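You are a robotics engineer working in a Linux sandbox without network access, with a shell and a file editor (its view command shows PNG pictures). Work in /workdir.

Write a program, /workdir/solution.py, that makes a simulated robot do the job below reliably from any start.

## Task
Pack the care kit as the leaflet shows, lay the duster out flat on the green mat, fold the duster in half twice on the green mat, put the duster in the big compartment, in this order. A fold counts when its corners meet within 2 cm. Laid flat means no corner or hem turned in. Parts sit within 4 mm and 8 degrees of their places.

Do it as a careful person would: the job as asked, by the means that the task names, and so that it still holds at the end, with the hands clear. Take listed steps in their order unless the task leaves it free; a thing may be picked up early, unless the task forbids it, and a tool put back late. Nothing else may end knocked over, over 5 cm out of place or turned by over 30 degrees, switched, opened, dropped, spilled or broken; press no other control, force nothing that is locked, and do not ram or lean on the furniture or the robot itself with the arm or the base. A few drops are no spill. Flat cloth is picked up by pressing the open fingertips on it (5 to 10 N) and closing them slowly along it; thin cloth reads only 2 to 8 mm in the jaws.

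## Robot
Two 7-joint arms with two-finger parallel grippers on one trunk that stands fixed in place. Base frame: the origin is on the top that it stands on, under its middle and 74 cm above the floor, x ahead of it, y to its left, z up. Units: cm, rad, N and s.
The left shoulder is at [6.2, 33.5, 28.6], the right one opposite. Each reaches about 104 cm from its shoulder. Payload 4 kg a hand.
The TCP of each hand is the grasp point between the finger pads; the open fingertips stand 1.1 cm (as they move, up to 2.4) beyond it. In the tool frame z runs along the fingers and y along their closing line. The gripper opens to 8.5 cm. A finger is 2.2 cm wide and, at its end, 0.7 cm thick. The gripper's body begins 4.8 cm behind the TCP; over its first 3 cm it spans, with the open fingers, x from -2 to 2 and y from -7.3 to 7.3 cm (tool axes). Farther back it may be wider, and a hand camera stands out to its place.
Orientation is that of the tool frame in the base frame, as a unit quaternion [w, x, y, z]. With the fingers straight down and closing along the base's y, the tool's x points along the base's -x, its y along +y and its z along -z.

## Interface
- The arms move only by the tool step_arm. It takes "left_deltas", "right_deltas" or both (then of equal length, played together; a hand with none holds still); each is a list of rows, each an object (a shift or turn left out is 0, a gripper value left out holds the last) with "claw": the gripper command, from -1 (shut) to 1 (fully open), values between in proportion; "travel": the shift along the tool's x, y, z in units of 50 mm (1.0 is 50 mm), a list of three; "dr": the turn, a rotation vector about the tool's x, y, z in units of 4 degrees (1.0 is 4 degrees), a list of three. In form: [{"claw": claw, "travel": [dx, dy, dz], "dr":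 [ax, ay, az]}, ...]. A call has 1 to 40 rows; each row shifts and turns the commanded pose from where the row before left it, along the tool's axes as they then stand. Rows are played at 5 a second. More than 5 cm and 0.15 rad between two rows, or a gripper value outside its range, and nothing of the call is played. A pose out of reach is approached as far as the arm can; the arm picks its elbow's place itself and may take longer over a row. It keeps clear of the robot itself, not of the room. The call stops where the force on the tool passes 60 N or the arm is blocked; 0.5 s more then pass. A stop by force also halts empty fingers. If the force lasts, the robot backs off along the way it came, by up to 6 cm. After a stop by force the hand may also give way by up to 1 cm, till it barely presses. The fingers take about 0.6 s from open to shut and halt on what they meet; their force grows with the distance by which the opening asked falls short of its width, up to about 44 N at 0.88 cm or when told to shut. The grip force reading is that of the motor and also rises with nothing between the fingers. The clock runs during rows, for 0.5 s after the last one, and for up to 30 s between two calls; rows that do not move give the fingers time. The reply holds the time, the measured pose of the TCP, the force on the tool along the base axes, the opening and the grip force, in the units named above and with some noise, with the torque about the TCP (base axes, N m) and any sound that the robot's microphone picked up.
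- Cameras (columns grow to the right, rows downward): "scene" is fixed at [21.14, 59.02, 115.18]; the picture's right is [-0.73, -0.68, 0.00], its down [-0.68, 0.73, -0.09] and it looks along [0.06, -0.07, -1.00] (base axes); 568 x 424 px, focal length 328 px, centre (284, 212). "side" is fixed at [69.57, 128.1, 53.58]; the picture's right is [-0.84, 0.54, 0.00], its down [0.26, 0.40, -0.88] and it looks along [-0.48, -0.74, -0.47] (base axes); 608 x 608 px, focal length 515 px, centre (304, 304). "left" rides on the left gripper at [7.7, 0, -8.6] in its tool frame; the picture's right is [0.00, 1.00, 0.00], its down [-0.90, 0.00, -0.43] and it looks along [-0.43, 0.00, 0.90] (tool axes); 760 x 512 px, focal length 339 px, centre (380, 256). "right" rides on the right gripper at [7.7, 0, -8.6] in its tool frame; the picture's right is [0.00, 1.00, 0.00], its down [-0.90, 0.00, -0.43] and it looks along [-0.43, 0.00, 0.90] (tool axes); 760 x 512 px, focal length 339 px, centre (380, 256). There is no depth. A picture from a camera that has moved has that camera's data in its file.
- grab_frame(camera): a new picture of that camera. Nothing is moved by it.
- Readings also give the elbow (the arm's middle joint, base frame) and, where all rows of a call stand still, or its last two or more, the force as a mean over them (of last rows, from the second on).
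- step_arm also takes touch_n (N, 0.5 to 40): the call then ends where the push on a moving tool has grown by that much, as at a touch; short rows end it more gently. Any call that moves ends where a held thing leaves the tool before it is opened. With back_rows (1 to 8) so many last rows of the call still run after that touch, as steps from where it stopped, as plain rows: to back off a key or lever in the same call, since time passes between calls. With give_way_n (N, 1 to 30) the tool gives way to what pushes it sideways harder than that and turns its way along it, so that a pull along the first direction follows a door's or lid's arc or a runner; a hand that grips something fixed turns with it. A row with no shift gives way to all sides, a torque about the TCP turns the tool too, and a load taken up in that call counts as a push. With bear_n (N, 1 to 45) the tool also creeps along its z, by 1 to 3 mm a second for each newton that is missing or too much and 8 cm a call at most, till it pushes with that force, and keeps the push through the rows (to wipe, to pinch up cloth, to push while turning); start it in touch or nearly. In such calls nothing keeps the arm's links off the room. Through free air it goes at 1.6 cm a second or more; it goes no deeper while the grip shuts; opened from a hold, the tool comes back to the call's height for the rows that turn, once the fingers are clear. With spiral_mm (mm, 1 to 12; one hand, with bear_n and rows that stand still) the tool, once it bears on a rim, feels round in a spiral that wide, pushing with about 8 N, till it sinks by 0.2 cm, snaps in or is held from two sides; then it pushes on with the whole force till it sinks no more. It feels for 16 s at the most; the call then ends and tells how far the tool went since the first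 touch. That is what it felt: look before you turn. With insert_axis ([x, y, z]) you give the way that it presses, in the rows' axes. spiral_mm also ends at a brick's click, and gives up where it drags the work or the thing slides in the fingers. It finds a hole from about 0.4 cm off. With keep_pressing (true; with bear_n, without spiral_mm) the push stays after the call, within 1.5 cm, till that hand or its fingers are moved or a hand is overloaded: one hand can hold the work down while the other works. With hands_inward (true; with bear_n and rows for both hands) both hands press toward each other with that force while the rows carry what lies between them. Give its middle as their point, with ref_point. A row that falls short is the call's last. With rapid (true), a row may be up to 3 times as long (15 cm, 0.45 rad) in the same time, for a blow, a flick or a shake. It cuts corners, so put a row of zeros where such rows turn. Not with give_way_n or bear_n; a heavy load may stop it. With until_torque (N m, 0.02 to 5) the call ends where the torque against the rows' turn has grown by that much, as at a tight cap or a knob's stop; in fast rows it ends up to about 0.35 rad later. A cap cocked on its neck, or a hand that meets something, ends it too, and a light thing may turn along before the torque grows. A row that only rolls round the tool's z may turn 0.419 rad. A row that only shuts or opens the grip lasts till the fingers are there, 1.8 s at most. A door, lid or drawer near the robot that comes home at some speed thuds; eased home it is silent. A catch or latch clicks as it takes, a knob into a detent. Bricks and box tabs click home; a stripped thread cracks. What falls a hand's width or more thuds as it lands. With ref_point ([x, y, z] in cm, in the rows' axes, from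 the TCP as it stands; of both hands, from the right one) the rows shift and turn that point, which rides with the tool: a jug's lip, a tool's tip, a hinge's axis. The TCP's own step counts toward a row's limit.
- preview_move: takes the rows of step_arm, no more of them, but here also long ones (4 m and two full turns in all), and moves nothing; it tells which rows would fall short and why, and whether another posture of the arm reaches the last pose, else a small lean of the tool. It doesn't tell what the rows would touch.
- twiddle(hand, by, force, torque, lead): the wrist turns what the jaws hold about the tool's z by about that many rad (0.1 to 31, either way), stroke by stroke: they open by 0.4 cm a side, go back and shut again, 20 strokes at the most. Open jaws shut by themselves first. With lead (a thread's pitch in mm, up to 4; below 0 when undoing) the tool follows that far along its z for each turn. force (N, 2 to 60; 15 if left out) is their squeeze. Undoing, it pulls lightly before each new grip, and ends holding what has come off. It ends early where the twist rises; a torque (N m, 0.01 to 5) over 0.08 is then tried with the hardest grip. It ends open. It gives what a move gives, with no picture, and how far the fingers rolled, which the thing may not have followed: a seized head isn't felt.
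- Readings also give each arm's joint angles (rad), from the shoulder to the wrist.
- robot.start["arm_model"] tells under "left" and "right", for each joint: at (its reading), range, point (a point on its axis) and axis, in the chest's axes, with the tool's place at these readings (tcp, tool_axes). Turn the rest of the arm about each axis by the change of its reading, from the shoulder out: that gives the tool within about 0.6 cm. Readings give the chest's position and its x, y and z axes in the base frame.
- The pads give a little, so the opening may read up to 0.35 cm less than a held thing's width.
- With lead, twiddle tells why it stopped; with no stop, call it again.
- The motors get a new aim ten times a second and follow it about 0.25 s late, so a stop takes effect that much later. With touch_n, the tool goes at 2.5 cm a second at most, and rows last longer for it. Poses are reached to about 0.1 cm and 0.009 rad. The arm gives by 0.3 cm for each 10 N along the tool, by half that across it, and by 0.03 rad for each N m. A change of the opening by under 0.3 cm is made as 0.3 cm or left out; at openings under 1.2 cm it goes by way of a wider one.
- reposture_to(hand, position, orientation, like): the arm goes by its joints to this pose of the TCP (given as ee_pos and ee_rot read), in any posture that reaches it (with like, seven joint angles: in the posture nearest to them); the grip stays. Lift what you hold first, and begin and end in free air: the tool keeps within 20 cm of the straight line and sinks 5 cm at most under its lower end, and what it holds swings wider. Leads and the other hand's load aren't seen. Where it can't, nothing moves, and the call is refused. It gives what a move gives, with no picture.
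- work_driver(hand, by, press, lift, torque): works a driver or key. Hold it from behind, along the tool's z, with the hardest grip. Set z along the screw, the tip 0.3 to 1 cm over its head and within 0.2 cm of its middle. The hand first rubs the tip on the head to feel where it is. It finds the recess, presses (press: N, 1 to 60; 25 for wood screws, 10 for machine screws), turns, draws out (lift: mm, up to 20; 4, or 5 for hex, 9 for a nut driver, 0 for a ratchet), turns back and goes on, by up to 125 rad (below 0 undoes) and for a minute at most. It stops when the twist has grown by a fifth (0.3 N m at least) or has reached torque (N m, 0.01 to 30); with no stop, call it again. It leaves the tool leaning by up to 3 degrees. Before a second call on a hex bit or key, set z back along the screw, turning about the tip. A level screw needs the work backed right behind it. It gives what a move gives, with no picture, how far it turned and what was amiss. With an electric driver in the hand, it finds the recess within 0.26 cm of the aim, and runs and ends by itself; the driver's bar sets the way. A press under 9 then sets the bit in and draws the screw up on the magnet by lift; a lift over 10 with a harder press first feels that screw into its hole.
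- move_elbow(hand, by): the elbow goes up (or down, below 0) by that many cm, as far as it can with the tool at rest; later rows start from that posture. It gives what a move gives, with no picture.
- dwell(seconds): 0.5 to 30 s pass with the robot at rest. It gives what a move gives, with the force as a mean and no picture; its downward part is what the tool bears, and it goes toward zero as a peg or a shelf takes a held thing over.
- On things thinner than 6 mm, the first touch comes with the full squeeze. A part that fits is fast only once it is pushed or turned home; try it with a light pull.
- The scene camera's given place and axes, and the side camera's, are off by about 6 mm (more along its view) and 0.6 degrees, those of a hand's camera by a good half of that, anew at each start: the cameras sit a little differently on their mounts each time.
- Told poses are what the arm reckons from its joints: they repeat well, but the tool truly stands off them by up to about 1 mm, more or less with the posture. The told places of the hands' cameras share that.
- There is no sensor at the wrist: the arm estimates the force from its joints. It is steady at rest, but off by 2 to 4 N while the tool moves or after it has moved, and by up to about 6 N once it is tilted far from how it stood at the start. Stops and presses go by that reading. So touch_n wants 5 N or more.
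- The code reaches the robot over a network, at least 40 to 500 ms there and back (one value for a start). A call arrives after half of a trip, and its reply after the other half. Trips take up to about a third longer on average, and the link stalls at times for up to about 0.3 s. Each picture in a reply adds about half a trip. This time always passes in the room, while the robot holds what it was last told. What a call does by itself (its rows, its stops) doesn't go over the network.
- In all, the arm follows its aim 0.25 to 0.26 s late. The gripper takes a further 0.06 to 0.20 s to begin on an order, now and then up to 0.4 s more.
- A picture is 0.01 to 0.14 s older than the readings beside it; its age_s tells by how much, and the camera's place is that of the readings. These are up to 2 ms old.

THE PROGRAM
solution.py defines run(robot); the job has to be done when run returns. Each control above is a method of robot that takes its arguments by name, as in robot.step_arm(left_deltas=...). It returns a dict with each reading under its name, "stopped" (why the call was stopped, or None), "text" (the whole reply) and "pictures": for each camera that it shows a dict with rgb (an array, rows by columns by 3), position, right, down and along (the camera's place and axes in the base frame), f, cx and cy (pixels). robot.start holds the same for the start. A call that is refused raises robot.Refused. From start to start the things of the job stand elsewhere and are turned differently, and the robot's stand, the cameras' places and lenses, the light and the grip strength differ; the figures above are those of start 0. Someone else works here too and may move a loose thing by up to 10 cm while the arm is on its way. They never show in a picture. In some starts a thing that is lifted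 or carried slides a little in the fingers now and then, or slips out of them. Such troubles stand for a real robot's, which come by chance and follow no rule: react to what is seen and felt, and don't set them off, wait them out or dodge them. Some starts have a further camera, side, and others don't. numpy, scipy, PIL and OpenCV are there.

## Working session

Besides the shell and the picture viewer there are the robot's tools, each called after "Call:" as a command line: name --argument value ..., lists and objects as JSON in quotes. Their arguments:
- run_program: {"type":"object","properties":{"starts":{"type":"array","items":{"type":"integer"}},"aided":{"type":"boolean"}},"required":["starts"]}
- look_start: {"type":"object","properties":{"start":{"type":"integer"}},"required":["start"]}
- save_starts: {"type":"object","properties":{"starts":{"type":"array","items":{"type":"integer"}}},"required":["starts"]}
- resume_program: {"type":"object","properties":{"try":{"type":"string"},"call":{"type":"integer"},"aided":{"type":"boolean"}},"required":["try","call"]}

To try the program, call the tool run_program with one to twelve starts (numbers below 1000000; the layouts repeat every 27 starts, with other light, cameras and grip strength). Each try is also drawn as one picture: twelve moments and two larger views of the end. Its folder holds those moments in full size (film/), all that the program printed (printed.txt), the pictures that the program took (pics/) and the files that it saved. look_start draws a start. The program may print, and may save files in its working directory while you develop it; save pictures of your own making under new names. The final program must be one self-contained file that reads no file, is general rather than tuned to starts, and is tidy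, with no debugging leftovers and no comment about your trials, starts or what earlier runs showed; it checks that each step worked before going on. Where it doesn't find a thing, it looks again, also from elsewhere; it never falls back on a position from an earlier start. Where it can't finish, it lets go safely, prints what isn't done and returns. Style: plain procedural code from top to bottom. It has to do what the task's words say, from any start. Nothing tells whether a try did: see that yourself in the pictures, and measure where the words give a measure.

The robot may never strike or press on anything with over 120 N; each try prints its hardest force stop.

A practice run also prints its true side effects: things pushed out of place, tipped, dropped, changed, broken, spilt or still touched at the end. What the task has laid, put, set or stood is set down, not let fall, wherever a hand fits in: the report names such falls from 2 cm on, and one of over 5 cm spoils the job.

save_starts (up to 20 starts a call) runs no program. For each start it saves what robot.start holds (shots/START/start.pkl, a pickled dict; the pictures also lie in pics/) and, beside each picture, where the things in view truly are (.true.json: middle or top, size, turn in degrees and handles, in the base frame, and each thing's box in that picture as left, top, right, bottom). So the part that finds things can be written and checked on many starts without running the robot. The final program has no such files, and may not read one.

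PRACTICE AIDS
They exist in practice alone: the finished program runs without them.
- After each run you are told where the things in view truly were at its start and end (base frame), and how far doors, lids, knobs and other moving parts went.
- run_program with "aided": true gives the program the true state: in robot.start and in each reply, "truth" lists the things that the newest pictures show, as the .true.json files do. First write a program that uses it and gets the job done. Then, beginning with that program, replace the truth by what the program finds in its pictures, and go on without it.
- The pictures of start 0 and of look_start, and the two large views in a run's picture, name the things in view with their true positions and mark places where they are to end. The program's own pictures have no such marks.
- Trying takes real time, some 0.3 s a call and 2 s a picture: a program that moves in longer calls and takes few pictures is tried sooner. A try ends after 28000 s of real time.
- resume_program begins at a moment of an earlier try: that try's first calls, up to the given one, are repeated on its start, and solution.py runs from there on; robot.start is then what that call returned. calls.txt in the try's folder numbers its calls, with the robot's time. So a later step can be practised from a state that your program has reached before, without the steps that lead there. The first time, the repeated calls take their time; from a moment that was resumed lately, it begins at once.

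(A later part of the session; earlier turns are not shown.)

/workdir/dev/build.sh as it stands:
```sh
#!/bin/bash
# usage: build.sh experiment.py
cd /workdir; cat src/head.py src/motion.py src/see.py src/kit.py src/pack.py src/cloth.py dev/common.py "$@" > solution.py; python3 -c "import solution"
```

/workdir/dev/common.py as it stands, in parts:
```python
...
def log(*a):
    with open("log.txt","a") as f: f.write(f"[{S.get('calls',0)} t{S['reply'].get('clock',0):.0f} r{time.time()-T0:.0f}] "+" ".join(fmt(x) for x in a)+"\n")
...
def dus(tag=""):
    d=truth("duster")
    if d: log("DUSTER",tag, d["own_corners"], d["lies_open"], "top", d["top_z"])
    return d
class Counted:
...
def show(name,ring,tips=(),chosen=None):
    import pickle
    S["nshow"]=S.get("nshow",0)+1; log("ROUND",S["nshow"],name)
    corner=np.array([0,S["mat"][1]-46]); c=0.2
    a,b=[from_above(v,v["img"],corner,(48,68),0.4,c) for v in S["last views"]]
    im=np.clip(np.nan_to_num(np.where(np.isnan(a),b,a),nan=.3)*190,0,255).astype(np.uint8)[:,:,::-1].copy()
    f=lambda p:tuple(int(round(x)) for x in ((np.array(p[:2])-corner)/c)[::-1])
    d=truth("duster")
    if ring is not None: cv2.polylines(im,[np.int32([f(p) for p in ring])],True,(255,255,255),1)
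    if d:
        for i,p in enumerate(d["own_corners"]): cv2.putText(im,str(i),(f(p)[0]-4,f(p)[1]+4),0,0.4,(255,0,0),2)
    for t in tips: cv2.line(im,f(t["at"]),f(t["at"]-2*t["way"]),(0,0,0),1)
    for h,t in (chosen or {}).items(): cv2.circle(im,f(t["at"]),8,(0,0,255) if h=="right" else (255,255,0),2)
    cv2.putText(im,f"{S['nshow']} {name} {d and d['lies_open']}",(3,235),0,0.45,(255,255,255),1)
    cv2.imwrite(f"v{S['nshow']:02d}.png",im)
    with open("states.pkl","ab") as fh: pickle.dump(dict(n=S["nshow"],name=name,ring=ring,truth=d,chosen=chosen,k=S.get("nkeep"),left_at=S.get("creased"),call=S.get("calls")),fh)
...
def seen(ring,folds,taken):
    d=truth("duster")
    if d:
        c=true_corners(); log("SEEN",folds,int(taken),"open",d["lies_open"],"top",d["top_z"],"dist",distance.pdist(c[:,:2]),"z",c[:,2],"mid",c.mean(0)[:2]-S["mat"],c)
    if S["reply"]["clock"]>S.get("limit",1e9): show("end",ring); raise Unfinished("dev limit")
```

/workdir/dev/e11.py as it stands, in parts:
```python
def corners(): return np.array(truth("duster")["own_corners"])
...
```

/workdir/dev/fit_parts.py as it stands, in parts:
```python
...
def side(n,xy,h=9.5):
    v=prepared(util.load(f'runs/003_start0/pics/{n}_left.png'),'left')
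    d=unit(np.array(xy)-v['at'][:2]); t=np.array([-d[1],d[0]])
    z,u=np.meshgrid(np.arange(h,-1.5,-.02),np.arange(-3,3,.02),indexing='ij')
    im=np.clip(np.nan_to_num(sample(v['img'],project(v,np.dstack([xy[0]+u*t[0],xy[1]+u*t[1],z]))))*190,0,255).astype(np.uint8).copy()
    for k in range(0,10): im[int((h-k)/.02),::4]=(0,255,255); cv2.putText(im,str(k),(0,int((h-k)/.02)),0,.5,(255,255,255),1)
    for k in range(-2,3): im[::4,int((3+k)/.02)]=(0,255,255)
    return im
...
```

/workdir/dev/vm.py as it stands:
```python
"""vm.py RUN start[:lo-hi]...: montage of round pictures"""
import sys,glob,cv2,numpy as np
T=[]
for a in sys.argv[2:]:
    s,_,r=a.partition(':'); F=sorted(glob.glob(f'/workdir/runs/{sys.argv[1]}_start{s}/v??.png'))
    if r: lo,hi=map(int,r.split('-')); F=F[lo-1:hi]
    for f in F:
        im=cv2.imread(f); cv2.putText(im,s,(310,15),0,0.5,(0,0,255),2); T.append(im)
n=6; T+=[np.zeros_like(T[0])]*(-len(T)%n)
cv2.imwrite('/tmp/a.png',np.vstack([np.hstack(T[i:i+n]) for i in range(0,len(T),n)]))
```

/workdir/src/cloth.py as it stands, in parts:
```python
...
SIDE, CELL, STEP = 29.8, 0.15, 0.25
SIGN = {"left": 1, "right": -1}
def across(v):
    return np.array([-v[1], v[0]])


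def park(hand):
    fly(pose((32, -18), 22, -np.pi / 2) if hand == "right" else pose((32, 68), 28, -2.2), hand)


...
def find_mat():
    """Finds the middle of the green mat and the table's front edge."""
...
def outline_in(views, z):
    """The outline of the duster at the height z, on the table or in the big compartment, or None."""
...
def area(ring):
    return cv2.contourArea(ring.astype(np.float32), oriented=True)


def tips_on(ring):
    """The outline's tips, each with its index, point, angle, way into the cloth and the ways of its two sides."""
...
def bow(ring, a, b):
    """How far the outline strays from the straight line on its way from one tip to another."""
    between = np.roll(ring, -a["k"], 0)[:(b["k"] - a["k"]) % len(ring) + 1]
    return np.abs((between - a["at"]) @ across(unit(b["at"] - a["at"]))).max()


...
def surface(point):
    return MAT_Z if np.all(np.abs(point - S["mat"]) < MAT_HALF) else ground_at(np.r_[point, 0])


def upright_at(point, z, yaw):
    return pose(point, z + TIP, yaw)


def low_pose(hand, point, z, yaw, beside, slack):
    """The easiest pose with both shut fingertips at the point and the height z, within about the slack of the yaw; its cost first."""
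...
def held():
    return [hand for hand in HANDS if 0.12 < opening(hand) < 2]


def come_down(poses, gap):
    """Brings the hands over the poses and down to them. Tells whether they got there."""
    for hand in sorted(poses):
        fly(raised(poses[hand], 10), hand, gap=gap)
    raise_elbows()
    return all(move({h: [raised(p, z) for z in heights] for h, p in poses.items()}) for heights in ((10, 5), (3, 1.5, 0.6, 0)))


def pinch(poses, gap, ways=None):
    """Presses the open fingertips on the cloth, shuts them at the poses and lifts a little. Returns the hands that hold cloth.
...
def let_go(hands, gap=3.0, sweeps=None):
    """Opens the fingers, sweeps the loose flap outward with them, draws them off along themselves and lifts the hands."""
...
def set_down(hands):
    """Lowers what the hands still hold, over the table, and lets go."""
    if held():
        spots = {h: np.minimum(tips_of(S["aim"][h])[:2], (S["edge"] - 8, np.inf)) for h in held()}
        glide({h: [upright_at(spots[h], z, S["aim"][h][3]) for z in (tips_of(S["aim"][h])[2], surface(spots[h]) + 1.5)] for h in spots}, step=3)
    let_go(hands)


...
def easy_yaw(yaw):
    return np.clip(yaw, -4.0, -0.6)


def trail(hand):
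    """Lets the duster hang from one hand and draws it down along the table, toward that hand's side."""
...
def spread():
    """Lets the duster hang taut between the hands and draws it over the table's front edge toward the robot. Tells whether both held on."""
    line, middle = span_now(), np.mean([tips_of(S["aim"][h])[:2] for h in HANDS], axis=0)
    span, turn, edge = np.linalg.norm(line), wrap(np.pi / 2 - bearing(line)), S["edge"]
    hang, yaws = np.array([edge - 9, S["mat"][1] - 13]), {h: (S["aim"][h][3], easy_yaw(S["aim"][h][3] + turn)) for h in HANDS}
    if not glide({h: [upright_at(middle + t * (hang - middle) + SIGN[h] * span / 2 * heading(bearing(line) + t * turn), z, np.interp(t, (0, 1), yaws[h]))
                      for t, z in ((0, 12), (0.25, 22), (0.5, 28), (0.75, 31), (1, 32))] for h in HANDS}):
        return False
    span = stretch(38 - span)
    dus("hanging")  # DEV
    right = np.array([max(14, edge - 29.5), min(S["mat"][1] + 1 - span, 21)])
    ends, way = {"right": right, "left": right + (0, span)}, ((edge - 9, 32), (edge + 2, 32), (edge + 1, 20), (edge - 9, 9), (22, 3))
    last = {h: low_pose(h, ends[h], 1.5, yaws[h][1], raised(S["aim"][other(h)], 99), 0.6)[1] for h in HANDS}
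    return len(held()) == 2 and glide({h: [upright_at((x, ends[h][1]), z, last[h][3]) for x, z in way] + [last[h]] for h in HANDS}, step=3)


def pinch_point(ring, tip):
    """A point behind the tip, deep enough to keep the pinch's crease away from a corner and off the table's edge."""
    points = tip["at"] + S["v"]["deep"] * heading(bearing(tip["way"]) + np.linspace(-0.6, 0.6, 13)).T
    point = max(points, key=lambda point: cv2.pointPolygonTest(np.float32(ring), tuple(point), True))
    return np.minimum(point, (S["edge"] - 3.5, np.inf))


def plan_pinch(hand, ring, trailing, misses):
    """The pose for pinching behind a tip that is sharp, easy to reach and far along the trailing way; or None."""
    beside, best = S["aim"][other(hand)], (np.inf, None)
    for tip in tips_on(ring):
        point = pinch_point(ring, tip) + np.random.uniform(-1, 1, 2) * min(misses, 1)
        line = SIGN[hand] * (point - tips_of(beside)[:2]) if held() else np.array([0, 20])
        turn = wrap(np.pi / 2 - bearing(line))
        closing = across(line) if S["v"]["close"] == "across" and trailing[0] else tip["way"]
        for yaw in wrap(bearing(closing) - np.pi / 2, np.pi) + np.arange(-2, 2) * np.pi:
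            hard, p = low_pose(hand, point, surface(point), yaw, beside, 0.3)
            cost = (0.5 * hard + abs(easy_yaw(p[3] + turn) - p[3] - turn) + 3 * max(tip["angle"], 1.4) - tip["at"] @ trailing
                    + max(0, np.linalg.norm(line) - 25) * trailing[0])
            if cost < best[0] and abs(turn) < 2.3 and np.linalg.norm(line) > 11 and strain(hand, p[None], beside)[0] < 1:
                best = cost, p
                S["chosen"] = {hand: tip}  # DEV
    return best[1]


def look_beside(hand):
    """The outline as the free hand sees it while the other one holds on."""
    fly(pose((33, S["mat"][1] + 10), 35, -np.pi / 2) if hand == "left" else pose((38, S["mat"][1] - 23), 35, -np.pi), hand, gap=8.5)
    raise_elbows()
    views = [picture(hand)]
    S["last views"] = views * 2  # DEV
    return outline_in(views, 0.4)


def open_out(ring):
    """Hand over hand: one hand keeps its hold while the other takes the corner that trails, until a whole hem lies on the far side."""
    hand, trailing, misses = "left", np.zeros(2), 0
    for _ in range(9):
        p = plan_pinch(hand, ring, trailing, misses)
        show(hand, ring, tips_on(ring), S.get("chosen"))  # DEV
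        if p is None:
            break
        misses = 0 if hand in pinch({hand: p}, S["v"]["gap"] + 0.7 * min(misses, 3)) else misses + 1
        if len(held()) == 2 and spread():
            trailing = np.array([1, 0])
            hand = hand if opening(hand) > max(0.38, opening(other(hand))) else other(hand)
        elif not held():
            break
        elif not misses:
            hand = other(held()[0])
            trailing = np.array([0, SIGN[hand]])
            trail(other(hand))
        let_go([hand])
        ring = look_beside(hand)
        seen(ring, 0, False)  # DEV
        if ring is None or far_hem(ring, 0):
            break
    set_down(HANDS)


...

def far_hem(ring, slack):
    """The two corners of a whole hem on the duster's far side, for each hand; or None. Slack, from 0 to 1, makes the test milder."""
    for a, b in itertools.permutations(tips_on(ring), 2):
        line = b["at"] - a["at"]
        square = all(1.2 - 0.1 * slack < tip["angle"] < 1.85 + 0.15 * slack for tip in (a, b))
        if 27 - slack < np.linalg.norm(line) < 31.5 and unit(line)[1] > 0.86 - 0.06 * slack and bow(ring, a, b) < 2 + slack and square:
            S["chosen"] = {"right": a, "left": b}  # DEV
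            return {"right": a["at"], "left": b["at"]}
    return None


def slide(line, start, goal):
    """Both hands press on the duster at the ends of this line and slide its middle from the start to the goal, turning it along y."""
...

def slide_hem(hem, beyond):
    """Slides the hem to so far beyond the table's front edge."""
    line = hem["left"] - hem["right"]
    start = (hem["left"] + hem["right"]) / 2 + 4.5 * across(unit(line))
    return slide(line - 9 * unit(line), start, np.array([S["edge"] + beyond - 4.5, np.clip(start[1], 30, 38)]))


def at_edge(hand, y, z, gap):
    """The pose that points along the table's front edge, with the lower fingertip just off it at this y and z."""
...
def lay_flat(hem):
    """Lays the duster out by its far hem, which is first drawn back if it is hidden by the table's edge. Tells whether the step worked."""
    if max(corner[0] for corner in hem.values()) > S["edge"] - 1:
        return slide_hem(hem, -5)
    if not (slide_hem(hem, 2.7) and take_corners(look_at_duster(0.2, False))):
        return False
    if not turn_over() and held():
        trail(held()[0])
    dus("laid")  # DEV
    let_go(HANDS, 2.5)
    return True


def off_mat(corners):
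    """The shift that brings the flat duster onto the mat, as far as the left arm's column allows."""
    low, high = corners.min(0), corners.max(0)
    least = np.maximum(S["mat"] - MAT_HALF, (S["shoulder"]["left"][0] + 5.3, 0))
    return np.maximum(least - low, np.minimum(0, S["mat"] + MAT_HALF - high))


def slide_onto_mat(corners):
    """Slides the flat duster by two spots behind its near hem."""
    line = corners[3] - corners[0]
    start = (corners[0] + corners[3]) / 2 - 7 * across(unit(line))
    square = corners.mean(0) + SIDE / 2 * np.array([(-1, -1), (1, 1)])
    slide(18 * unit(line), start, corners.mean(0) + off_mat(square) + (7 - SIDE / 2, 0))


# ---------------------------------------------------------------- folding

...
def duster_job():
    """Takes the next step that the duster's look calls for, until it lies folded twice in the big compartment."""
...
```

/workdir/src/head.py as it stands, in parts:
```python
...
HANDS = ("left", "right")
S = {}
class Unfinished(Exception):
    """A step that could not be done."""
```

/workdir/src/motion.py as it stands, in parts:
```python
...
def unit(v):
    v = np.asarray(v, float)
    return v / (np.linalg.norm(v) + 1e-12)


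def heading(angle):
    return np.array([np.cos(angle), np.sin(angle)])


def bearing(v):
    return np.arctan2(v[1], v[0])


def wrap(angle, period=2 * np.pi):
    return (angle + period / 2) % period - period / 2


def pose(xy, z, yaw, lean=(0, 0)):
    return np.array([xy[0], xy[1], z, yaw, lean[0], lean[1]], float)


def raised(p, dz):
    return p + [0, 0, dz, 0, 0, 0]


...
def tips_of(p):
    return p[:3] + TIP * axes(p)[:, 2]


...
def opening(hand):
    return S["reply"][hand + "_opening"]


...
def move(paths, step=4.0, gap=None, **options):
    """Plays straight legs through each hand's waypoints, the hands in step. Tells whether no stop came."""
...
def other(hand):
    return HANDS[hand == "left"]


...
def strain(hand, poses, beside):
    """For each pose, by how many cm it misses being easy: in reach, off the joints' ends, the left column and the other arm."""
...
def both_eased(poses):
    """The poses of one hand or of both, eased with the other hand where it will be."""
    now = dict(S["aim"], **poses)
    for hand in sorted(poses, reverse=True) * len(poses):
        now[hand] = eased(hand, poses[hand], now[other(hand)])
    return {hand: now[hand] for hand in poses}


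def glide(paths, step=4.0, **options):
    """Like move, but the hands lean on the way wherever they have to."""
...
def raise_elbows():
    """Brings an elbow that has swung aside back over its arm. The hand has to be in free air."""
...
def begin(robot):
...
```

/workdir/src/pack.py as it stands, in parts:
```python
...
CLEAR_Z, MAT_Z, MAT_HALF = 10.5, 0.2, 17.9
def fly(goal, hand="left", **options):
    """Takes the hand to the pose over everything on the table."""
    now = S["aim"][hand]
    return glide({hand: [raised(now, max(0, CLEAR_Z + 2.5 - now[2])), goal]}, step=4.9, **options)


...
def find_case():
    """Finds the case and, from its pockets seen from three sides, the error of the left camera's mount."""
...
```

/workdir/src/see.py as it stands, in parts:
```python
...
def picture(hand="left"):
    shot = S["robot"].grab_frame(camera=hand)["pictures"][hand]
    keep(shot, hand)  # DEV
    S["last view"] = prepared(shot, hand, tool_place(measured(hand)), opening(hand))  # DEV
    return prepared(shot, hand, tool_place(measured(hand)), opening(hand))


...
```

```bash
cd /workdir; cp src/cloth.py dev/cloth_v4.py; python3 - <<'EOF'
import re
p='src/cloth.py'; s=open(p).read()
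def rep(a,b):
    global s
    assert s.count(a)==1,(s.count(a),a)
    s=s.replace(a,b)
def fn(name,new):
    global s
    m=re.search(r'^def '+name+r'\(.*?(?=^def |^# -----|\Z)',s,re.S|re.M); assert m,name
    s=s[:m.start()]+new.strip('\n')+'\n\n\n'+s[m.end():]
rep('''    last = {h: low_pose(h, ends[h], 1.5, yaws[h][1], raised(S["aim"][other(h)], 99), 0.6)[1] for h in HANDS}
''','''    last = {"left": raised(S["aim"]["left"], 99)}
    for hand in ("right", "left"):
        last[hand] = low_pose(hand, ends[hand], 1.5, yaws[hand][1], raised(last[other(hand)], 6), 0.6)[1]
''')
fn('pinch_point','''
def pinch_point(ring, tip, side):
    """A point beside one side of the tip, deep enough to keep the pinch's crease away from a corner, and off the table's edge."""
    points = tip["at"] + 6 * heading(bearing(side) + np.linspace(0.5, 1.3, 9) * wrap(bearing(tip["way"]) - bearing(side))).T
    point = max(points, key=lambda point: min(2.1, cv2.pointPolygonTest(np.float32(ring), tuple(point), True)))
    return np.minimum(point, (S["edge"] - 3.5, np.inf))
''')
fn('plan_pinch','''
def plan_pinch(hand, ring, trailing, misses):
    """The pose for pinching behind a tip that is sharp, easy to reach and far along the trailing way; or None.

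    The pinch is on the tip's side that does not lead to the other hand, so that the cloth will hang at its full width.
    """
    beside, best = S["aim"][other(hand)], (np.inf, None)
    for tip, name in itertools.product(tips_on(ring), ("ahead", "behind")):
        point = pinch_point(ring, tip, tip[name]) + np.random.uniform(-0.7, 0.7, 2) * min(misses, 1)
        line = SIGN[hand] * (point - tips_of(beside)[:2]) if held() else np.array([0, 20])
        turn, inward = wrap(np.pi / 2 - bearing(line)), -SIGN[hand] * tip[name] @ unit(SIGN[hand] * (tip["at"] - point) + line)
        for yaw in wrap(bearing(tip[name]) - np.pi / 2, np.pi) + np.arange(-2, 2) * np.pi:
            hard, p = low_pose(hand, point, surface(point), yaw, beside, 0.3)
            cost = (0.5 * hard + abs(easy_yaw(p[3] + turn) - p[3] - turn) + 3 * max(tip["angle"], 1.4) - tip["at"] @ trailing
                    + (max(0, np.linalg.norm(line) - 27) + 5 * inward) * trailing[0])
            if cost < best[0] and abs(turn) < 2.3 and np.linalg.norm(line) > 12 and strain(hand, p[None], beside)[0] < 1:
                best = cost, p
                S["chosen"] = {hand: tip}; S["spot"] = p  # DEV
    return best[1]
''')
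fn('look_beside','''
def look_beside(hand):
    """The free hand lets go and looks, while the other one holds on. Returns the outline, or None."""
    let_go([hand])
    if not fly(pose((33, S["mat"][1] + 10), 35, -np.pi / 2) if hand == "left" else pose((38, S["mat"][1] - 23), 35, -np.pi), hand, gap=8.5):
        return None
    raise_elbows()
    views = [picture(hand)]
    S["last views"] = views * 2  # DEV
    return outline_in(views, 0.4)
''')
fn('open_out','''
def open_out(ring):
    """Hand over hand: one hand keeps its hold while the other takes the corner that trails, until a whole hem lies on the far side."""
    hand, trailing, misses, spreads = "left", np.zeros(2), 0, 0
    for _ in range(14):
        p = plan_pinch(hand, ring, trailing, misses) if spreads < 3 else None
        show(hand if p is not None else "none", ring, tips_on(ring), S.get("chosen"))  # DEV
        if p is not None:
            misses = 0 if hand in pinch({hand: p}, S["v"]["gap"] + 0.7 * min(misses, 3)) else misses + 1
        if len(held()) == 2 and spread():
            trailing, spreads = np.array([1, 0]), spreads + 1
            hand = hand if opening(hand) > max(0.38, opening(other(hand))) else other(hand)
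        elif not held() or p is None and not spreads or misses > 3:
            break
        elif p is None or not misses:
            hand = other(held()[0])
            trailing, misses, spreads = np.array([0, SIGN[hand]]), 0, 0
            trail(other(hand))
        ring = look_beside(hand)
        seen(ring, 0, False)  # DEV
        if ring is None or far_hem(ring, 0):
            break
    set_down(HANDS)
''')
fn('far_hem','''
def far_hem(ring, slack):
    """The tips at the ends of a whole hem on the duster's far side, for each hand; or None. Slack, from 0 to 1, makes the test milder."""
    for a, b in itertools.permutations(tips_on(ring), 2):
        line = b["at"] - a["at"]
        square = all(1.2 - 0.1 * slack < tip["angle"] < 1.85 + 0.15 * slack for tip in (a, b))
        whole = 25.3 - 0.8 * slack < np.linalg.norm(line) < 31.5 and bow(ring, a, b) < 3.3 + 0.7 * slack
        if square and whole and unit(line)[1] > 0.75 - 0.05 * slack and area(ring) > 0.42 * SIDE ** 2:
            S["chosen"] = {"right": a, "left": b}  # DEV
            return {"right": a, "left": b}
    return None
''')
fn('slide','''
def slide(starts, goals, turns):
    """Both hands press on the duster at their starts and slide it to their goals, each turning by so much."""
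    marks = [both_eased({h: upright_at(starts[h] + t * (goals[h] - starts[h]), MAT_Z + 0.3, (t - 1) * turns[h] - np.pi / 2) for h in HANDS})
             for t in (0, 0, 0, 0.25, 0.5, 0.75, 1)]
    done = come_down(marks[0], 0) and move({h: [mark[h] for mark in marks] for h in HANDS}, step=0.8, bear_n=4)
    dus("slid")  # DEV
    glide({h: [raised(S["aim"][h], 9)] for h in HANDS}, step=3)
    return done
''')
fn('slide_hem','''
def slide_hem(hem, beyond):
    """Slides the hem to so far beyond the table's front edge, and draws it straight."""
    starts = {h: tip["at"] + 6.4 * tip["way"] for h, tip in hem.items()}
    y = np.clip(np.mean(list(starts.values()), axis=0)[1], 30, 38)
    return slide(starts, {h: np.array([S["edge"] + beyond - 4.5, y + 10.1 * SIGN[h]]) for h in HANDS},
                 {h: np.clip(wrap(bearing((-1, -SIGN[h])) - bearing(hem[h]["way"])), -0.9, 0.9) for h in HANDS})
''')
rep('max(corner[0] for corner in hem.values())','max(tip["at"][0] for tip in hem.values())')
fn('slide_onto_mat','''
def slide_onto_mat(corners):
    """Slides the flat duster by two spots behind its near hem."""
    line = unit(corners[3] - corners[0])
    start = (corners[0] + corners[3]) / 2 - 7 * across(line)
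    goal = corners.mean(0) + off_mat(corners.mean(0) + SIDE / 2 * np.array([(-1, -1), (1, 1)])) + (7 - SIDE / 2, 0)
    slide({h: start + 9 * SIGN[h] * line for h in HANDS}, {h: goal + (0, 9 * SIGN[h]) for h in HANDS},
          dict.fromkeys(HANDS, np.pi / 2 - bearing(line)))
''')
s=re.sub(r'\n{4,}','\n\n\n',s)
open(p,'w').write(s)
p='dev/common.py'; s=open(p).read()
rep('''    cv2.putText(im,f"{S['nshow']}''','''    if name in HANDS and "spot" in S: q=S["spot"]; w=heading(q[3]+np.pi/2)*1.8; cv2.line(im,f(tips_of(q)[:2]-w),f(tips_of(q)[:2]+w),(0,255,0),2)
    cv2.putText(im,f"{S['nshow']}''')
open(p,'w').write(s)
EOF
cat > dev/e16.py <<'EOF'
RNG=np.random.default_rng()
def run(robot):
    begin(Counted(robot)); S["limit"]=330
    S["v"]=dict(gap=RNG.choice([3.6,4.3]),d2=3.3,back=2.0); log("VARIANT",S["v"])
    try:
        park("right"); find_case(); find_mat(); duster_job(); log("DONE")
    except Unfinished as e: print(e); log("FAIL",e)
EOF
dev/build.sh dev/e16.py; python3 dev/t12.py 2>&1 | tail -40
```

```text
[37 t89 r1] ROUND 4 right
[44 t109 r1] SHORT {left: [[36.50 49.15 34.31 -3.09 -0.17 -0.06] [36.50 41.67 34.31 -3.09 -0.17 -0.06] [0.35 0.34 0.89 1.78 -0.28 1.16 0.24]], right: [[36.10 11.00 34.35 -1.22 0.00 0.00] [36.10 18.48 34.35 -1.22 0.00 -0.00] [0.84 0.43 -0.01 1.40 0.01 1.31 0.88]]} touch 
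[54 t131 r2] ROUND 5 hem
[63 t152 r2] ROUND 6 hem
[78 t193 r2] SHORT {left: [[47.31 52.69 5.38 -0.25 -0.26 -1.02] [47.31 50.82 5.38 -0.25 -0.26 -1.02] [0.35 0.34 0.89 1.78 -0.28 1.16 -2.15]], right: [[47.31 16.81 5.38 -2.89 -0.26 1.02] [47.31 18.68 5.38 -2.89 -0.26 1.02] [0.84 0.43 -0.01 1.40 0.01 1.31 -0.24]]} touch 
[84 t212 r2] ROUND 7 slide
[93 t234 r3] ROUND 8 fold1
[106 t263 r3] ROUND 9 slide
[115 t284 r3] ROUND 10 fold1
[128 t314 r3] ROUND 11 fold2
[140 t340 r4] ROUND 12 put
[153 t370 r4] stroked [27.20 72.50] [0 -2] [0.00 0.00 0.00]
[162 t396 r4] ROUND 13 hem
[171 t416 r4] ROUND 14 hem
[180 t436 r4] ROUND 15 hem
[195 t475 r5] SHORT {left: [[42.31 52.69 5.38 -0.25 -0.26 -1.02] [42.31 50.82 5.38 -0.25 -0.26 -1.02] [0.35 0.34 0.89 1.78 -0.28 1.16 -2.10]], right: [[42.31 16.81 5.38 -2.89 -0.26 1.02] [42.31 18.68 5.38 -2.89 -0.26 1.02] [0.84 0.43 -0.01 1.40 0.01 1.31 -0.29]]} touch 
[201 t495 r5] ROUND 16 slide
[210 t516 r5] ROUND 17 fold1
[223 t547 r6] ROUND 18 slide
[232 t568 r6] ROUND 19 fold1
[245 t598 r6] ROUND 20 fold2
[257 t625 r6] ROUND 21 put
[270 t655 r6] stroked [22.20 77.50] [0 -2] [0.00 0.00 0.00]
[279 t677 r7] ROUND 22 slide
[288 t697 r7] ROUND 23 hem
[297 t718 r7] ROUND 24 hem
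[312 t758 r7] SHORT {left: [[47.31 52.69 5.38 -0.25 -0.26 -1.02] [47.31 50.82 5.38 -0.25 -0.26 -1.02] [0.35 0.34 0.89 1.78 -0.28 1.16 -2.15]], right: [[47.31 16.81 5.38 -2.89 -0.26 1.02] [47.31 18.68 5.38 -2.89 -0.26 1.02] [0.84 0.43 -0.01 1.40 0.01 1.31 -0.24]]} touch 
[318 t778 r8] ROUND 25 slide
[327 t799 r8] ROUND 26 fold1
[340 t828 r8] ROUND 27 slide
[349 t848 r8] ROUND 28 fold1
[362 t877 r9] ROUND 29 fold2
[374 t904 r9] ROUND 30 put
[387 t933 r9] stroked [27.20 67.50] [0 -2] [0.00 0.00 0.00]
MAT (22.7, 43)
3.989553689956665 387.7999999999999
MAT (17.7, 48)
2.580321788787842 668.7999999999995
MAT (22.7, 38)
2.523104190826416 950.9999999999992
```

```bash
cd /workdir; python3 - <<'EOF'
p='src/cloth.py'; s=open(p).read()
a='-SIGN[hand] * tip[name] @ unit(SIGN[hand] * (tip["at"] - point) + line)'
assert a in s
s=s.replace(a,'tip[name] @ unit(tips_of(beside)[:2] - tip["at"])')
open(p,'w').write(s)
EOF
cat >> dev/e16.py <<'EOF'
def first_fold(c): raise Unfinished("flat")
EOF
dev/build.sh dev/e16.py
```

```text
(no output)
```

Call:
run_program --starts '[64,65,66,67,68,69,70,71]' --aided true

```text
start 64: the program ran to its end; ended at 352 s after 151 calls; force stops 0; side effects: none; picture: runs/053_start64/film.png
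truly, at the start (base frame, cm): string wax stick middle [12.9, 86.5, 3.2], turned -92.0 degrees; cleaner bottle middle [39.5, 96.8, 4.3], turned 110.0 degrees; lemon oil bottle middle [19.2, 94.9, 3.8], turned -176.0 degrees; pick tin middle [13.5, 93.7, 1.5], turned 80.0 degrees; steel slide middle [25.5, 90.2, 2.8], turned -110.0 degrees; fret eraser middle [19.2, 86.5, 1.4], turned -8.0 degrees; string winder middle [34.9, 88.8, 1.1], turned -12.0 degrees; duster middle [31.1, 11.2, 2.1], its own corners [[24.4, 4.8, 0.9], [27.1, 12.9, 0.1], [30.2, 21.0, 0.1], [34.7, 2.0, 0.1]], 20% lying open; green mat top [22.7, 43.0, 0.2], turned 90.0 degrees; big compartment top [30.2, 72.5, 0.6], turned 90.0 degrees; leaflet middle [-9.9, 74.4, 13.3], turned 96.0 degrees; folded teal t-shirt middle [25.0, -12.5, 3.1], turned 91.0 degrees; folded teal t-shirt middle [24.7, -12.9, 1.0], turned 89.0 degrees; care case middle [23.7, 72.5, 1.3], turned 90.0 degrees
truly, at the end (base frame, cm): string wax stick middle [12.9, 86.5, 3.2], turned -92.0 degrees; cleaner bottle middle [39.5, 96.8, 4.3], turned 110.0 degrees; lemon oil bottle middle [19.2, 94.9, 3.8], turned -176.0 degrees; pick tin middle [13.5, 93.7, 1.5], turned 80.0 degrees; steel slide middle [25.5, 90.2, 2.8], turned -110.0 degrees; fret eraser middle [19.2, 86.5, 1.4], turned -8.0 degrees; string winder middle [34.9, 88.8, 1.1], turned -12.0 degrees; duster middle [34.2, 30.3, 0.4], its own corners [[27.9, 43.3, 0.5], [33.5, 18.5, 1.3], [47.6, 16.2, -1.6], [45.6, 45.2, 0.1]], 72% lying open; green mat top [22.7, 43.0, 0.2], turned 90.0 degrees; big compartment top [30.2, 72.5, 0.6], turned 90.0 degrees; folded teal t-shirt middle [25.0, -12.5, 3.1], turned 91.0 degrees; folded teal t-shirt middle [24.7,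 -12.9, 1.0], turned 89.0 degrees
dev limit

start 65: the program ran to its end; ended at 332 s after 135 calls; force stops 0; side effects: none; picture: runs/053_start65/film.png
truly, at the start (base frame, cm): string wax stick middle [38.0, 96.3, 3.2], turned 149.0 degrees; cleaner bottle middle [9.3, 88.3, 4.3], turned 33.0 degrees; lemon oil bottle middle [-2.1, 94.1, 3.8], turned 171.0 degrees; pick tin middle [20.3, 94.6, 1.5], turned 175.0 degrees; steel slide middle [23.3, 87.9, 2.8], turned 96.0 degrees; fret eraser middle [31.2, 89.2, 1.4], turned 142.0 degrees; string winder middle [40.0, 90.5, 1.1], turned 9.0 degrees; duster middle [28.5, 12.7, 2.2], its own corners [[20.2, 13.6, 0.9], [24.8, 14.5, 0.1], [32.2, 20.8, 0.1], [26.7, 3.7, 0.1]], 19% lying open; green mat top [22.7, 43.0, 0.2], turned 90.0 degrees; big compartment top [30.2, 72.5, 0.6], turned 90.0 degrees; leaflet middle [-10.0, 65.5, 13.3], turned 96.0 degrees; folded teal t-shirt middle [25.0, -12.5, 3.1], turned 91.0 degrees; folded teal t-shirt middle [24.7, -12.9, 1.0], turned 89.0 degrees; care case middle [23.7, 72.5, 1.3], turned 90.0 degrees
truly, at the end (base frame, cm): string wax stick middle [38.0, 96.3, 3.2], turned 149.0 degrees; cleaner bottle middle [9.3, 88.3, 4.3], turned 33.0 degrees; lemon oil bottle middle [-2.1, 94.1, 3.8], turned 171.0 degrees; pick tin middle [20.3, 94.6, 1.5], turned 175.0 degrees; steel slide middle [23.3, 87.9, 2.8], turned 96.0 degrees; fret eraser middle [31.2, 89.2, 1.4], turned 142.0 degrees; string winder middle [40.0, 90.5, 1.1], turned 9.0 degrees; duster middle [26.8, 40.8, 0.4], its own corners [[12.2, 55.8, 0.6], [41.5, 55.2, 0.5], [41.3, 26.0, 1.0], [13.1, 27.4, 1.1]], 98% lying open; green mat top [22.7, 43.0, 0.2], turned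 90.0 degrees; big compartment top [30.2, 72.5, 0.6], turned 90.0 degrees; folded teal t-shirt middle [25.0, -12.5, 3.1], turned 91.0 degrees; folded teal t-shirt middle [24.7, -12.9, 1.0], turned 89.0 degrees
dev limit

start 66: the program ran to its end; ended at 345 s after 132 calls; force stops 0; side effects: none; picture: runs/053_start66/film.png
truly, at the start (base frame, cm): string wax stick middle [9.5, 90.9, 3.2], turned -26.0 degrees; cleaner bottle middle [-8.9, 90.9, 4.3], turned 50.0 degrees; lemon oil bottle middle [19.1, 99.0, 3.8], turned -78.0 degrees; pick tin middle [24.3, 92.1, 1.5], turned -73.0 degrees; steel slide middle [17.8, 94.3, 2.8], turned -72.0 degrees; fret eraser middle [8.9, 99.3, 1.4], turned 165.0 degrees; string winder middle [33.8, 95.7, 1.1], turned 155.0 degrees; duster middle [21.8, 16.0, 2.3], its own corners [[13.5, 12.9, 0.6], [17.7, 19.4, 0.1], [24.8, 24.9, 0.1], [20.7, 6.1, 0.1]], 21% lying open; green mat top [17.7, 48.0, 0.2], turned 90.0 degrees; big compartment top [25.2, 77.5, 0.6], turned 90.0 degrees; folded teal t-shirt middle [20.0, -7.5, 3.1], turned 91.0 degrees; folded teal t-shirt middle [19.7, -7.9, 1.0], turned 89.0 degrees
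truly, at the end (base frame, cm): string wax stick middle [9.5, 90.9, 3.2], turned -26.0 degrees; cleaner bottle middle [-8.9, 90.9, 4.3], turned 50.0 degrees; lemon oil bottle middle [19.1, 99.0, 3.8], turned -78.0 degrees; pick tin middle [24.3, 92.1, 1.5], turned -73.0 degrees; steel slide middle [17.8, 94.3, 2.8], turned -72.0 degrees; fret eraser middle [8.9, 99.3, 1.4], turned 165.0 degrees; string winder middle [33.8, 95.7, 1.1], turned 155.0 degrees; duster middle [32.3, 45.2, -0.8], its own corners [[41.0, 30.6, -7.3], [40.8, 59.3, -7.7], [19.0, 60.3, 0.3], [20.1, 31.4, 2.0]], 77% lying open; green mat top [17.7, 48.0, 0.2], turned 90.0 degrees; big compartment top [25.2, 77.5, 0.6], turned 90.0 degrees; folded teal t-shirt middle [20.0, -7.5, 3.1], turned 91.0 degrees; folded teal t-shirt middle [19.7, -7.9, 1.0], turned 89.0 degrees
dev limit

start 67: the program ran to its end; ended at 346 s after 129 calls; force stops 0; side effects: orange duster is still touched; picture: runs/053_start67/film.png
truly, at the start (base frame, cm): string wax stick middle [36.3, 86.7, 3.2], turned -93.0 degrees; cleaner bottle middle [27.9, 90.8, 4.3], turned -78.0 degrees; lemon oil bottle middle [14.9, 86.9, 3.8], turned 178.0 degrees; pick tin middle [-1.5, 91.1, 1.5], turned -157.0 degrees; steel slide middle [22.7, 86.6, 2.8], turned 38.0 degrees; fret eraser middle [19.0, 94.7, 1.4], turned 108.0 degrees; string winder middle [37.4, 93.5, 1.1], turned -93.0 degrees; duster middle [28.6, 13.6, 2.3], its own corners [[20.6, 8.5, 0.8], [24.8, 17.5, 0.1], [29.2, 23.0, 0.1], [29.6, 4.8, 0.1]], 19% lying open; green mat top [22.7, 43.0, 0.2], turned 90.0 degrees; big compartment top [30.2, 72.5, 0.6], turned 90.0 degrees; leaflet middle [-9.0, 61.6, 13.3], turned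 85.0 degrees; folded teal t-shirt middle [25.0, -12.5, 3.1], turned 91.0 degrees; care case middle [23.7, 72.5, 1.3], turned 90.0 degrees; folded teal t-shirt middle [24.7, -12.9, 1.0], turned 89.0 degrees
truly, at the end (base frame, cm): string wax stick middle [36.3, 86.7, 3.2], turned -93.0 degrees; cleaner bottle middle [27.9, 90.8, 4.3], turned -78.0 degrees; lemon oil bottle middle [14.9, 86.9, 3.8], turned 178.0 degrees; pick tin middle [-1.5, 91.1, 1.5], turned -157.0 degrees; steel slide middle [22.7, 86.6, 2.8], turned 38.0 degrees; fret eraser middle [19.0, 94.7, 1.4], turned 108.0 degrees; string winder middle [37.4, 93.5, 1.1], turned -93.0 degrees; duster middle [29.3, 34.8, 1.4], its own corners [[23.6, 35.6, 0.3], [31.3, 16.7, 0.1], [27.6, 29.0, 0.3], [34.1, 48.9, 0.7]], 40% lying open; green mat top [22.7, 43.0, 0.2], turned 90.0 degrees; big compartment top [30.2, 72.5, 0.6], turned 90.0 degrees; care case middle [23.7, 72.5, 1.3], turned 90.0 degrees; leaflet middle [-9.0, 61.6, 13.3], turned 85.0 degrees
dev limit

start 68: the program ran to its end; ended at 367 s after 141 calls; force stops 0; side effects: none; picture: runs/053_start68/film.png
truly, at the start (base frame, cm): string wax stick middle [36.5, 98.3, 3.2], turned 66.0 degrees; cleaner bottle middle [12.9, 91.8, 4.3], turned -3.0 degrees; lemon oil bottle middle [31.1, 93.3, 3.8], turned -156.0 degrees; pick tin middle [20.5, 87.2, 1.5], turned -20.0 degrees; steel slide middle [28.5, 86.4, 2.8], turned -101.0 degrees; fret eraser middle [0.6, 83.8, 1.4], turned 7.0 degrees; string winder middle [38.6, 91.2, 1.1], turned -101.0 degrees; duster middle [27.9, 13.4, 2.3], its own corners [[19.6, 11.2, 0.1], [24.4, 18.0, 0.1], [30.4, 22.1, 0.1], [26.5, 4.2, 0.1]], 20% lying open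; green mat top [22.7, 43.0, 0.2], turned 90.0 degrees; big compartment top [30.2, 72.5, 0.6], turned 90.0 degrees; folded teal t-shirt middle [25.0, -12.5, 3.1], turned 91.0 degrees; folded teal t-shirt middle [24.7, -12.9, 1.0], turned 89.0 degrees; care case middle [23.7, 72.5, 1.3], turned 90.0 degrees; leaflet middle [-12.9, 54.2, 13.3], turned 91.0 degrees
truly, at the end (base frame, cm): string wax stick middle [36.5, 98.3, 3.2], turned 66.0 degrees; cleaner bottle middle [12.9, 91.8, 4.3], turned -3.0 degrees; lemon oil bottle middle [31.1, 93.3, 3.8], turned -156.0 degrees; pick tin middle [20.5, 87.2, 1.5], turned -20.0 degrees; steel slide middle [28.5, 86.4, 2.8], turned -101.0 degrees; fret eraser middle [0.6, 83.8, 1.4], turned 7.0 degrees; string winder middle [38.6, 91.2, 1.1], turned -101.0 degrees; duster middle [26.6, 39.8, 0.4], its own corners [[42.2, 53.5, 0.2], [12.7, 55.4, 0.3], [12.4, 26.2, 1.7], [40.4, 24.4, 0.4]], 100% lying open; green mat top [22.7, 43.0, 0.2], turned 90.0 degrees; big compartment top [30.2, 72.5, 0.6], turned 90.0 degrees; folded teal t-shirt middle [25.0, -12.5, 3.1], turned 91.0 degrees; folded teal t-shirt middle [24.7, -12.9, 1.0], turned 89.0 degrees
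dev limit

start 69: the program ran to its end; ended at 179 s after 76 calls; force stops 0; side effects: none; picture: runs/053_start69/film.png
truly, at the start (base frame, cm): string wax stick middle [38.3, 95.4, 3.2], turned -72.0 degrees; cleaner bottle middle [14.9, 93.3, 4.3], turned -63.0 degrees; lemon oil bottle middle [32.1, 96.5, 3.8], turned -33.0 degrees; pick tin middle [21.6, 90.6, 1.5], turned 92.0 degrees; steel slide middle [42.4, 93.7, 2.8], turned -101.0 degrees; fret eraser middle [29.2, 87.5, 1.4], turned 90.0 degrees; string winder middle [35.4, 88.4, 1.1], turned -96.0 degrees; duster middle [24.1, 12.3, 2.4], its own corners [[15.9, 10.9, 0.9], [20.9, 14.6, 0.1], [30.1, 19.1, 0.1], [20.8, 4.0, 0.1]], 19% lying open; green mat top [22.7, 43.0, 0.2], turned 90.0 degrees; big compartment top [30.2, 72.5, 0.6], turned 90.0 degrees; leaflet middle [-8.6, 69.6, 13.3], turned 77.0 degrees; care case middle [23.7, 72.5, 1.3], turned 90.0 degrees; folded teal t-shirt middle [25.0, -12.5, 3.1], turned 91.0 degrees; folded teal t-shirt middle [24.7, -12.9, 1.0], turned 89.0 degrees
truly, at the end (base frame, cm): string wax stick middle [38.3, 95.4, 3.2], turned -72.0 degrees; cleaner bottle middle [14.9, 93.3, 4.3], turned -63.0 degrees; lemon oil bottle middle [32.1, 96.5, 3.8], turned -33.0 degrees; pick tin middle [21.6, 90.6, 1.5], turned 92.0 degrees; steel slide middle [42.4, 93.7, 2.8], turned -101.0 degrees; fret eraser middle [29.2, 87.5, 1.4], turned 90.0 degrees; string winder middle [35.4, 88.4, 1.1], turned -96.0 degrees; duster middle [27.1, 41.1, 0.3], its own corners [[12.7, 25.8, 0.3], [11.9, 55.4, 0.7], [41.3, 56.4, 0.3], [42.3, 27.4, 0.7]], 100% lying open; green mat top [22.7, 43.0, 0.2], turned 90.0 degrees; big compartment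 top [30.2, 72.5, 0.6], turned 90.0 degrees; folded teal t-shirt middle [25.0, -12.5, 3.1], turned 91.0 degrees; folded teal t-shirt middle [24.7, -12.9, 1.0], turned 89.0 degrees
flat

start 70: the program ran to its end; ended at 253 s after 98 calls; force stops 0; side effects: none; picture: runs/053_start70/film.png
truly, at the start (base frame, cm): string wax stick middle [-0.2, 86.9, 3.2], turned -168.0 degrees; cleaner bottle middle [21.3, 96.2, 4.3], turned -81.0 degrees; lemon oil bottle middle [22.7, 87.8, 3.8], turned 102.0 degrees; pick tin middle [-6.4, 89.3, 1.5], turned -72.0 degrees; steel slide middle [37.2, 91.6, 2.8], turned 107.0 degrees; fret eraser middle [29.0, 96.1, 1.4], turned 124.0 degrees; string winder middle [29.8, 87.8, 1.1], turned 118.0 degrees; duster middle [28.3, 11.7, 2.6], its own corners [[20.5, 12.2, 0.4], [24.5, 15.1, 0.1], [32.9, 19.2, 0.1], [23.1, 3.7, 0.1]], 20% lying open; green mat top [22.7, 43.0, 0.2], turned 90.0 degrees; big compartment top [30.2, 72.5, 0.6], turned 90.0 degrees; care case middle [23.7, 72.5, 1.3], turned 90.0 degrees; leaflet middle [-11.9, 57.4, 13.3], turned 93.0 degrees; folded teal t-shirt middle [25.0, -12.5, 3.1], turned 91.0 degrees; folded teal t-shirt middle [24.7, -12.9, 1.0], turned 89.0 degrees
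truly, at the end (base frame, cm): string wax stick middle [-0.2, 86.9, 3.2], turned -168.0 degrees; cleaner bottle middle [21.3, 96.2, 4.3], turned -81.0 degrees; lemon oil bottle middle [22.7, 87.8, 3.8], turned 102.0 degrees; pick tin middle [-6.4, 89.3, 1.5], turned -72.0 degrees; steel slide middle [37.2, 91.6, 2.8], turned 107.0 degrees; fret eraser middle [29.0, 96.1, 1.4], turned 124.0 degrees; string winder middle [29.8, 87.8, 1.1], turned 118.0 degrees; duster middle [26.8, 39.7, 0.4], its own corners [[12.2, 26.2, 1.6], [40.5, 24.2, 0.1], [42.6, 52.9, 0.3], [12.9, 55.6, 0.3]], 100% lying open; green mat top [22.7, 43.0, 0.2], turned 90.0 degrees; big compartment top [30.2, 72.5, 0.6], turned 90.0 degrees; folded teal t-shirt middle [25.0, -12.5, 3.1], turned 91.0 degrees; folded teal t-shirt middle [24.7, -12.9, 1.0], turned 89.0 degrees
flat

start 71: the program ran to its end; ended at 234 s after 89 calls; force stops 0; side effects: none; picture: runs/053_start71/film.png
truly, at the start (base frame, cm): string wax stick middle [20.5, 88.3, 3.2], turned 36.0 degrees; cleaner bottle middle [-9.0, 88.7, 4.3], turned 153.0 degrees; lemon oil bottle middle [30.8, 95.7, 3.8], turned 0.0 degrees; pick tin middle [5.2, 90.5, 1.5], turned 23.0 degrees; steel slide middle [17.0, 95.5, 2.8], turned 99.0 degrees; fret eraser middle [25.6, 89.4, 1.4], turned 26.0 degrees; string winder middle [38.5, 91.4, 1.1], turned 103.0 degrees; duster middle [24.8, 9.9, 2.2], its own corners [[18.9, 3.3, 1.5], [19.7, 11.3, 0.1], [23.5, 20.2, 0.1], [27.5, 3.0, 0.1]], 20% lying open; green mat top [22.7, 43.0, 0.2], turned 90.0 degrees; big compartment top [30.2, 72.5, 0.6], turned 90.0 degrees; leaflet middle [-9.0, 62.6, 13.3], turned 91.0 degrees; folded teal t-shirt middle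 [25.0, -12.5, 3.1], turned 91.0 degrees; folded teal t-shirt middle [24.7, -12.9, 1.0], turned 89.0 degrees; care case middle [23.7, 72.5, 1.3], turned 90.0 degrees
truly, at the end (base frame, cm): string wax stick middle [20.5, 88.3, 3.2], turned 36.0 degrees; cleaner bottle middle [-9.0, 88.7, 4.3], turned 153.0 degrees; lemon oil bottle middle [30.8, 95.7, 3.8], turned 0.0 degrees; pick tin middle [5.2, 90.5, 1.5], turned 23.0 degrees; steel slide middle [17.0, 95.5, 2.8], turned 99.0 degrees; fret eraser middle [25.6, 89.4, 1.4], turned 26.0 degrees; string winder middle [38.5, 91.4, 1.1], turned 103.0 degrees; duster middle [27.1, 40.2, 0.3], its own corners [[42.9, 26.7, 0.2], [40.8, 55.4, 0.3], [11.4, 53.8, 0.6], [13.5, 24.6, 0.6]], 100% lying open; green mat top [22.7, 43.0, 0.2], turned 90.0 degrees; big compartment top [30.2, 72.5, 0.6], turned 90.0 degrees; folded teal t-shirt middle [25.0, -12.5, 3.1], turned 91.0 degrees; folded teal t-shirt middle [24.7, -12.9, 1.0], turned 89.0 degrees
flat
```

```bash
cd /workdir; python3 dev/sum.py 053 | cut -c1-200; python3 dev/vm.py 053 64 66 67
```

```text
== 053_start64 {gap: 3.60, d2: 3.30, back: 2.00}
 -> 0.20
1 left [0.24@5.5] trail -> 0.17
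2 none -> 0.18
3 left [0.36@5.7] trail -> 0.27
4 right [0.36@6.0 0.32@3.2] span18.2>22.4 -> 0.36
5 left [0.24@3.0 0.24@5.4] span14.1>18.4 -> 0.40
6 right [0.20@3.0 0.24@5.3] span17.9>20.9 -> 0.53
7 none trail -> 0.36
8 left [0.20@4.1 0.24@2.4] span27.0>31.7 -> 0.49
9 right [0.20@5.3 0.20@5.1] span18.4>19.5 -> 0.70
 -> 0.71
10 hem rim 16.12 45.36 [0.00@2.3 0.16@1.7] -> 0.72
11 endFAIL dev limit
== 053_start65 {gap: 4.30, d2: 3.30, back: 2.00}
 -> 0.19
1 left [0.59@4.7] trail -> 0.19
2 right [0.59@4.6 0.32@5.1] span13.8>14.9 -> 0.18
3 left [0.59@1.5 0.27@5.2] span14.3>17.4 -> 0.27
4 left [0.20@3.6 0.27@5.2] span15.2>19.3 -> 0.51
5 none trail -> 0.39
6 right [0.20@5.5 0.20@4.5] span26.1>30.1 -> 0.43
7 left [0.20@2.9 0.20@5.7] span20.3>21.1 -> 0.73
 -> 0.76
8 hem rim 16.20 45.60 [0.20@2.0 0.24@1.1] span25.8>27.1 -> 0.98 z0.6,0.5,1.0,1.1
9 endFAIL dev limit
== 053_start66 {gap: 3.60, d2: 3.30, back: 2.00}
 -> 0.21
1 left [0.21@6.6] trail -> 0.41
2 right [0.17@7.6 0.24@5.3] span19.6>30.8 -> 0.36
3 left [0.32@3.8 0.21@5.0] span15.6>17.0 -> 0.28
4 right [0.28@3.9 0.24@5.0] span12.8>15.0 -> 0.24
5 none trail -> 0.46
6 left [0.24@5.1 0.24@4.8] span24.9>30.6 -> 0.45
7 right [0.21@4.1 0.17@5.5] span19.8>21.8 -> 0.75
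 -> 0.76
8 hem rim 17.54 46.94 [0.17@2.1 0.24@1.9] span25.8>26.6 -> 0.77
9 endFAIL dev limit
== 053_start67 {gap: 3.60, d2: 3.30, back: 2.00}
 -> 0.19
1 left [0.64@5.8] trail -> 0.27
2 right [0.64@5.8 0.20@5.0] span12.3>21.3 -> 0.38
3 left [0.20@7.6 0.20@4.1] span14.9>16.2 -> 0.54
4 right [0.20@7.3 0.20@4.7] span19.2>20.6 -> 0.53
5 none trail -> 0.33
6 left [0.25@5.0 0.20@4.9] span21.5>27.1 -> 0.34
7 right [0.20@4.6 0.20@5.0] span12.7>14.6 -> 0.59
8 left [0.00@7.9 0.20@4.4] -> 0.58
9 left [0.25@4.9 0.20@4.4] span17.4>19.6 -> 0.61
10 none trail -> 0.40
11 endFAIL dev limit
== 053_start68 {gap: 4.30, d2: 3.30, back: 2.00}
 -> 0.20
1 left [0.40@4.8] trail -> 0.23
2 none -> 0.23
3 left [0.20@3.2] trail -> 0.35
4 right [0.20@5.5 0.23@4.2] span23.3>25.0 -> 0.69
 -> 0.70
5 hem rim 20.20 49.89 SHORT [0.00@1.8 0.23@0.6] -> 0.83
6 hem -> 0.76
7 hem -> 0.66
8 hem rim 19.40 48.98 [0.16@2.2 0.29@1.6] span26.0>26.1 -> 1.00 z0.2,0.3,1.7,0.4
9 endFAIL dev limit
== 053_start69 {gap: 4.30, d2: 3.30, back: 2.00}
 -> 0.19
1 left [0.36@5.5] trail -> 0.31
2 right [0.36@5.1 0.17@6.2] span19.8>24.8 -> 0.59
 -> 0.61
3 hem rim 16.65 46.02 [0.19@1.7 0.19@2.5] span25.8>26.2 -> 1.00 z0.3,0.7,0.3,0.7 | a0.98 1.00 s-0.1,-0.8,-0.5,0.1 b0.3,0.6,0.3,0.2
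4 fold1FAIL flat
== 053_start70 {gap: 3.60, d2: 3.30, back: 2.00}
 -> 0.20
1 left [0.20@6.5] trail -> 0.45
 -> 0.46
2 left [0.25@5.5] trail -> 0.24
3 right [0.25@4.1 0.20@5.1] span18.0>20.5 -> 0.60
 -> 0.61
4 hem rim 17.11 46.51 [0.15@2.3 0.28@1.7] span25.8>26.3 -> 1.00 z1.6,0.1,0.3,0.3 | a0.97 1.00 s-0.1,-1.1,-0.4,-0.1 b0.8,0.5,0.4,0.2
5 fold1FAIL flat
== 053_start71 {gap: 4.30, d2: 3.30, back: 2.00}
 -> 0.20
1 left [0.40@5.8] trail -> 0.26
2 right [0.44@5.8 0.20@3.7] span14.5>16.2 -> 0.44
3 left [0.23@5.4 0.20@4.6] span13.9>20.9 -> 0.62
 -> 0.63
4 hem rim 16.60 45.08 [0.16@1.1 0.20@3.6] span24.9>25.9 -> 1.00 z0.2,0.3,0.6,0.6 | a0.98 1.00 s-0.1,-0.2,-0.6,-0.3 b0.3,0.9,0.3,0.5
5 fold1FAIL flat
```

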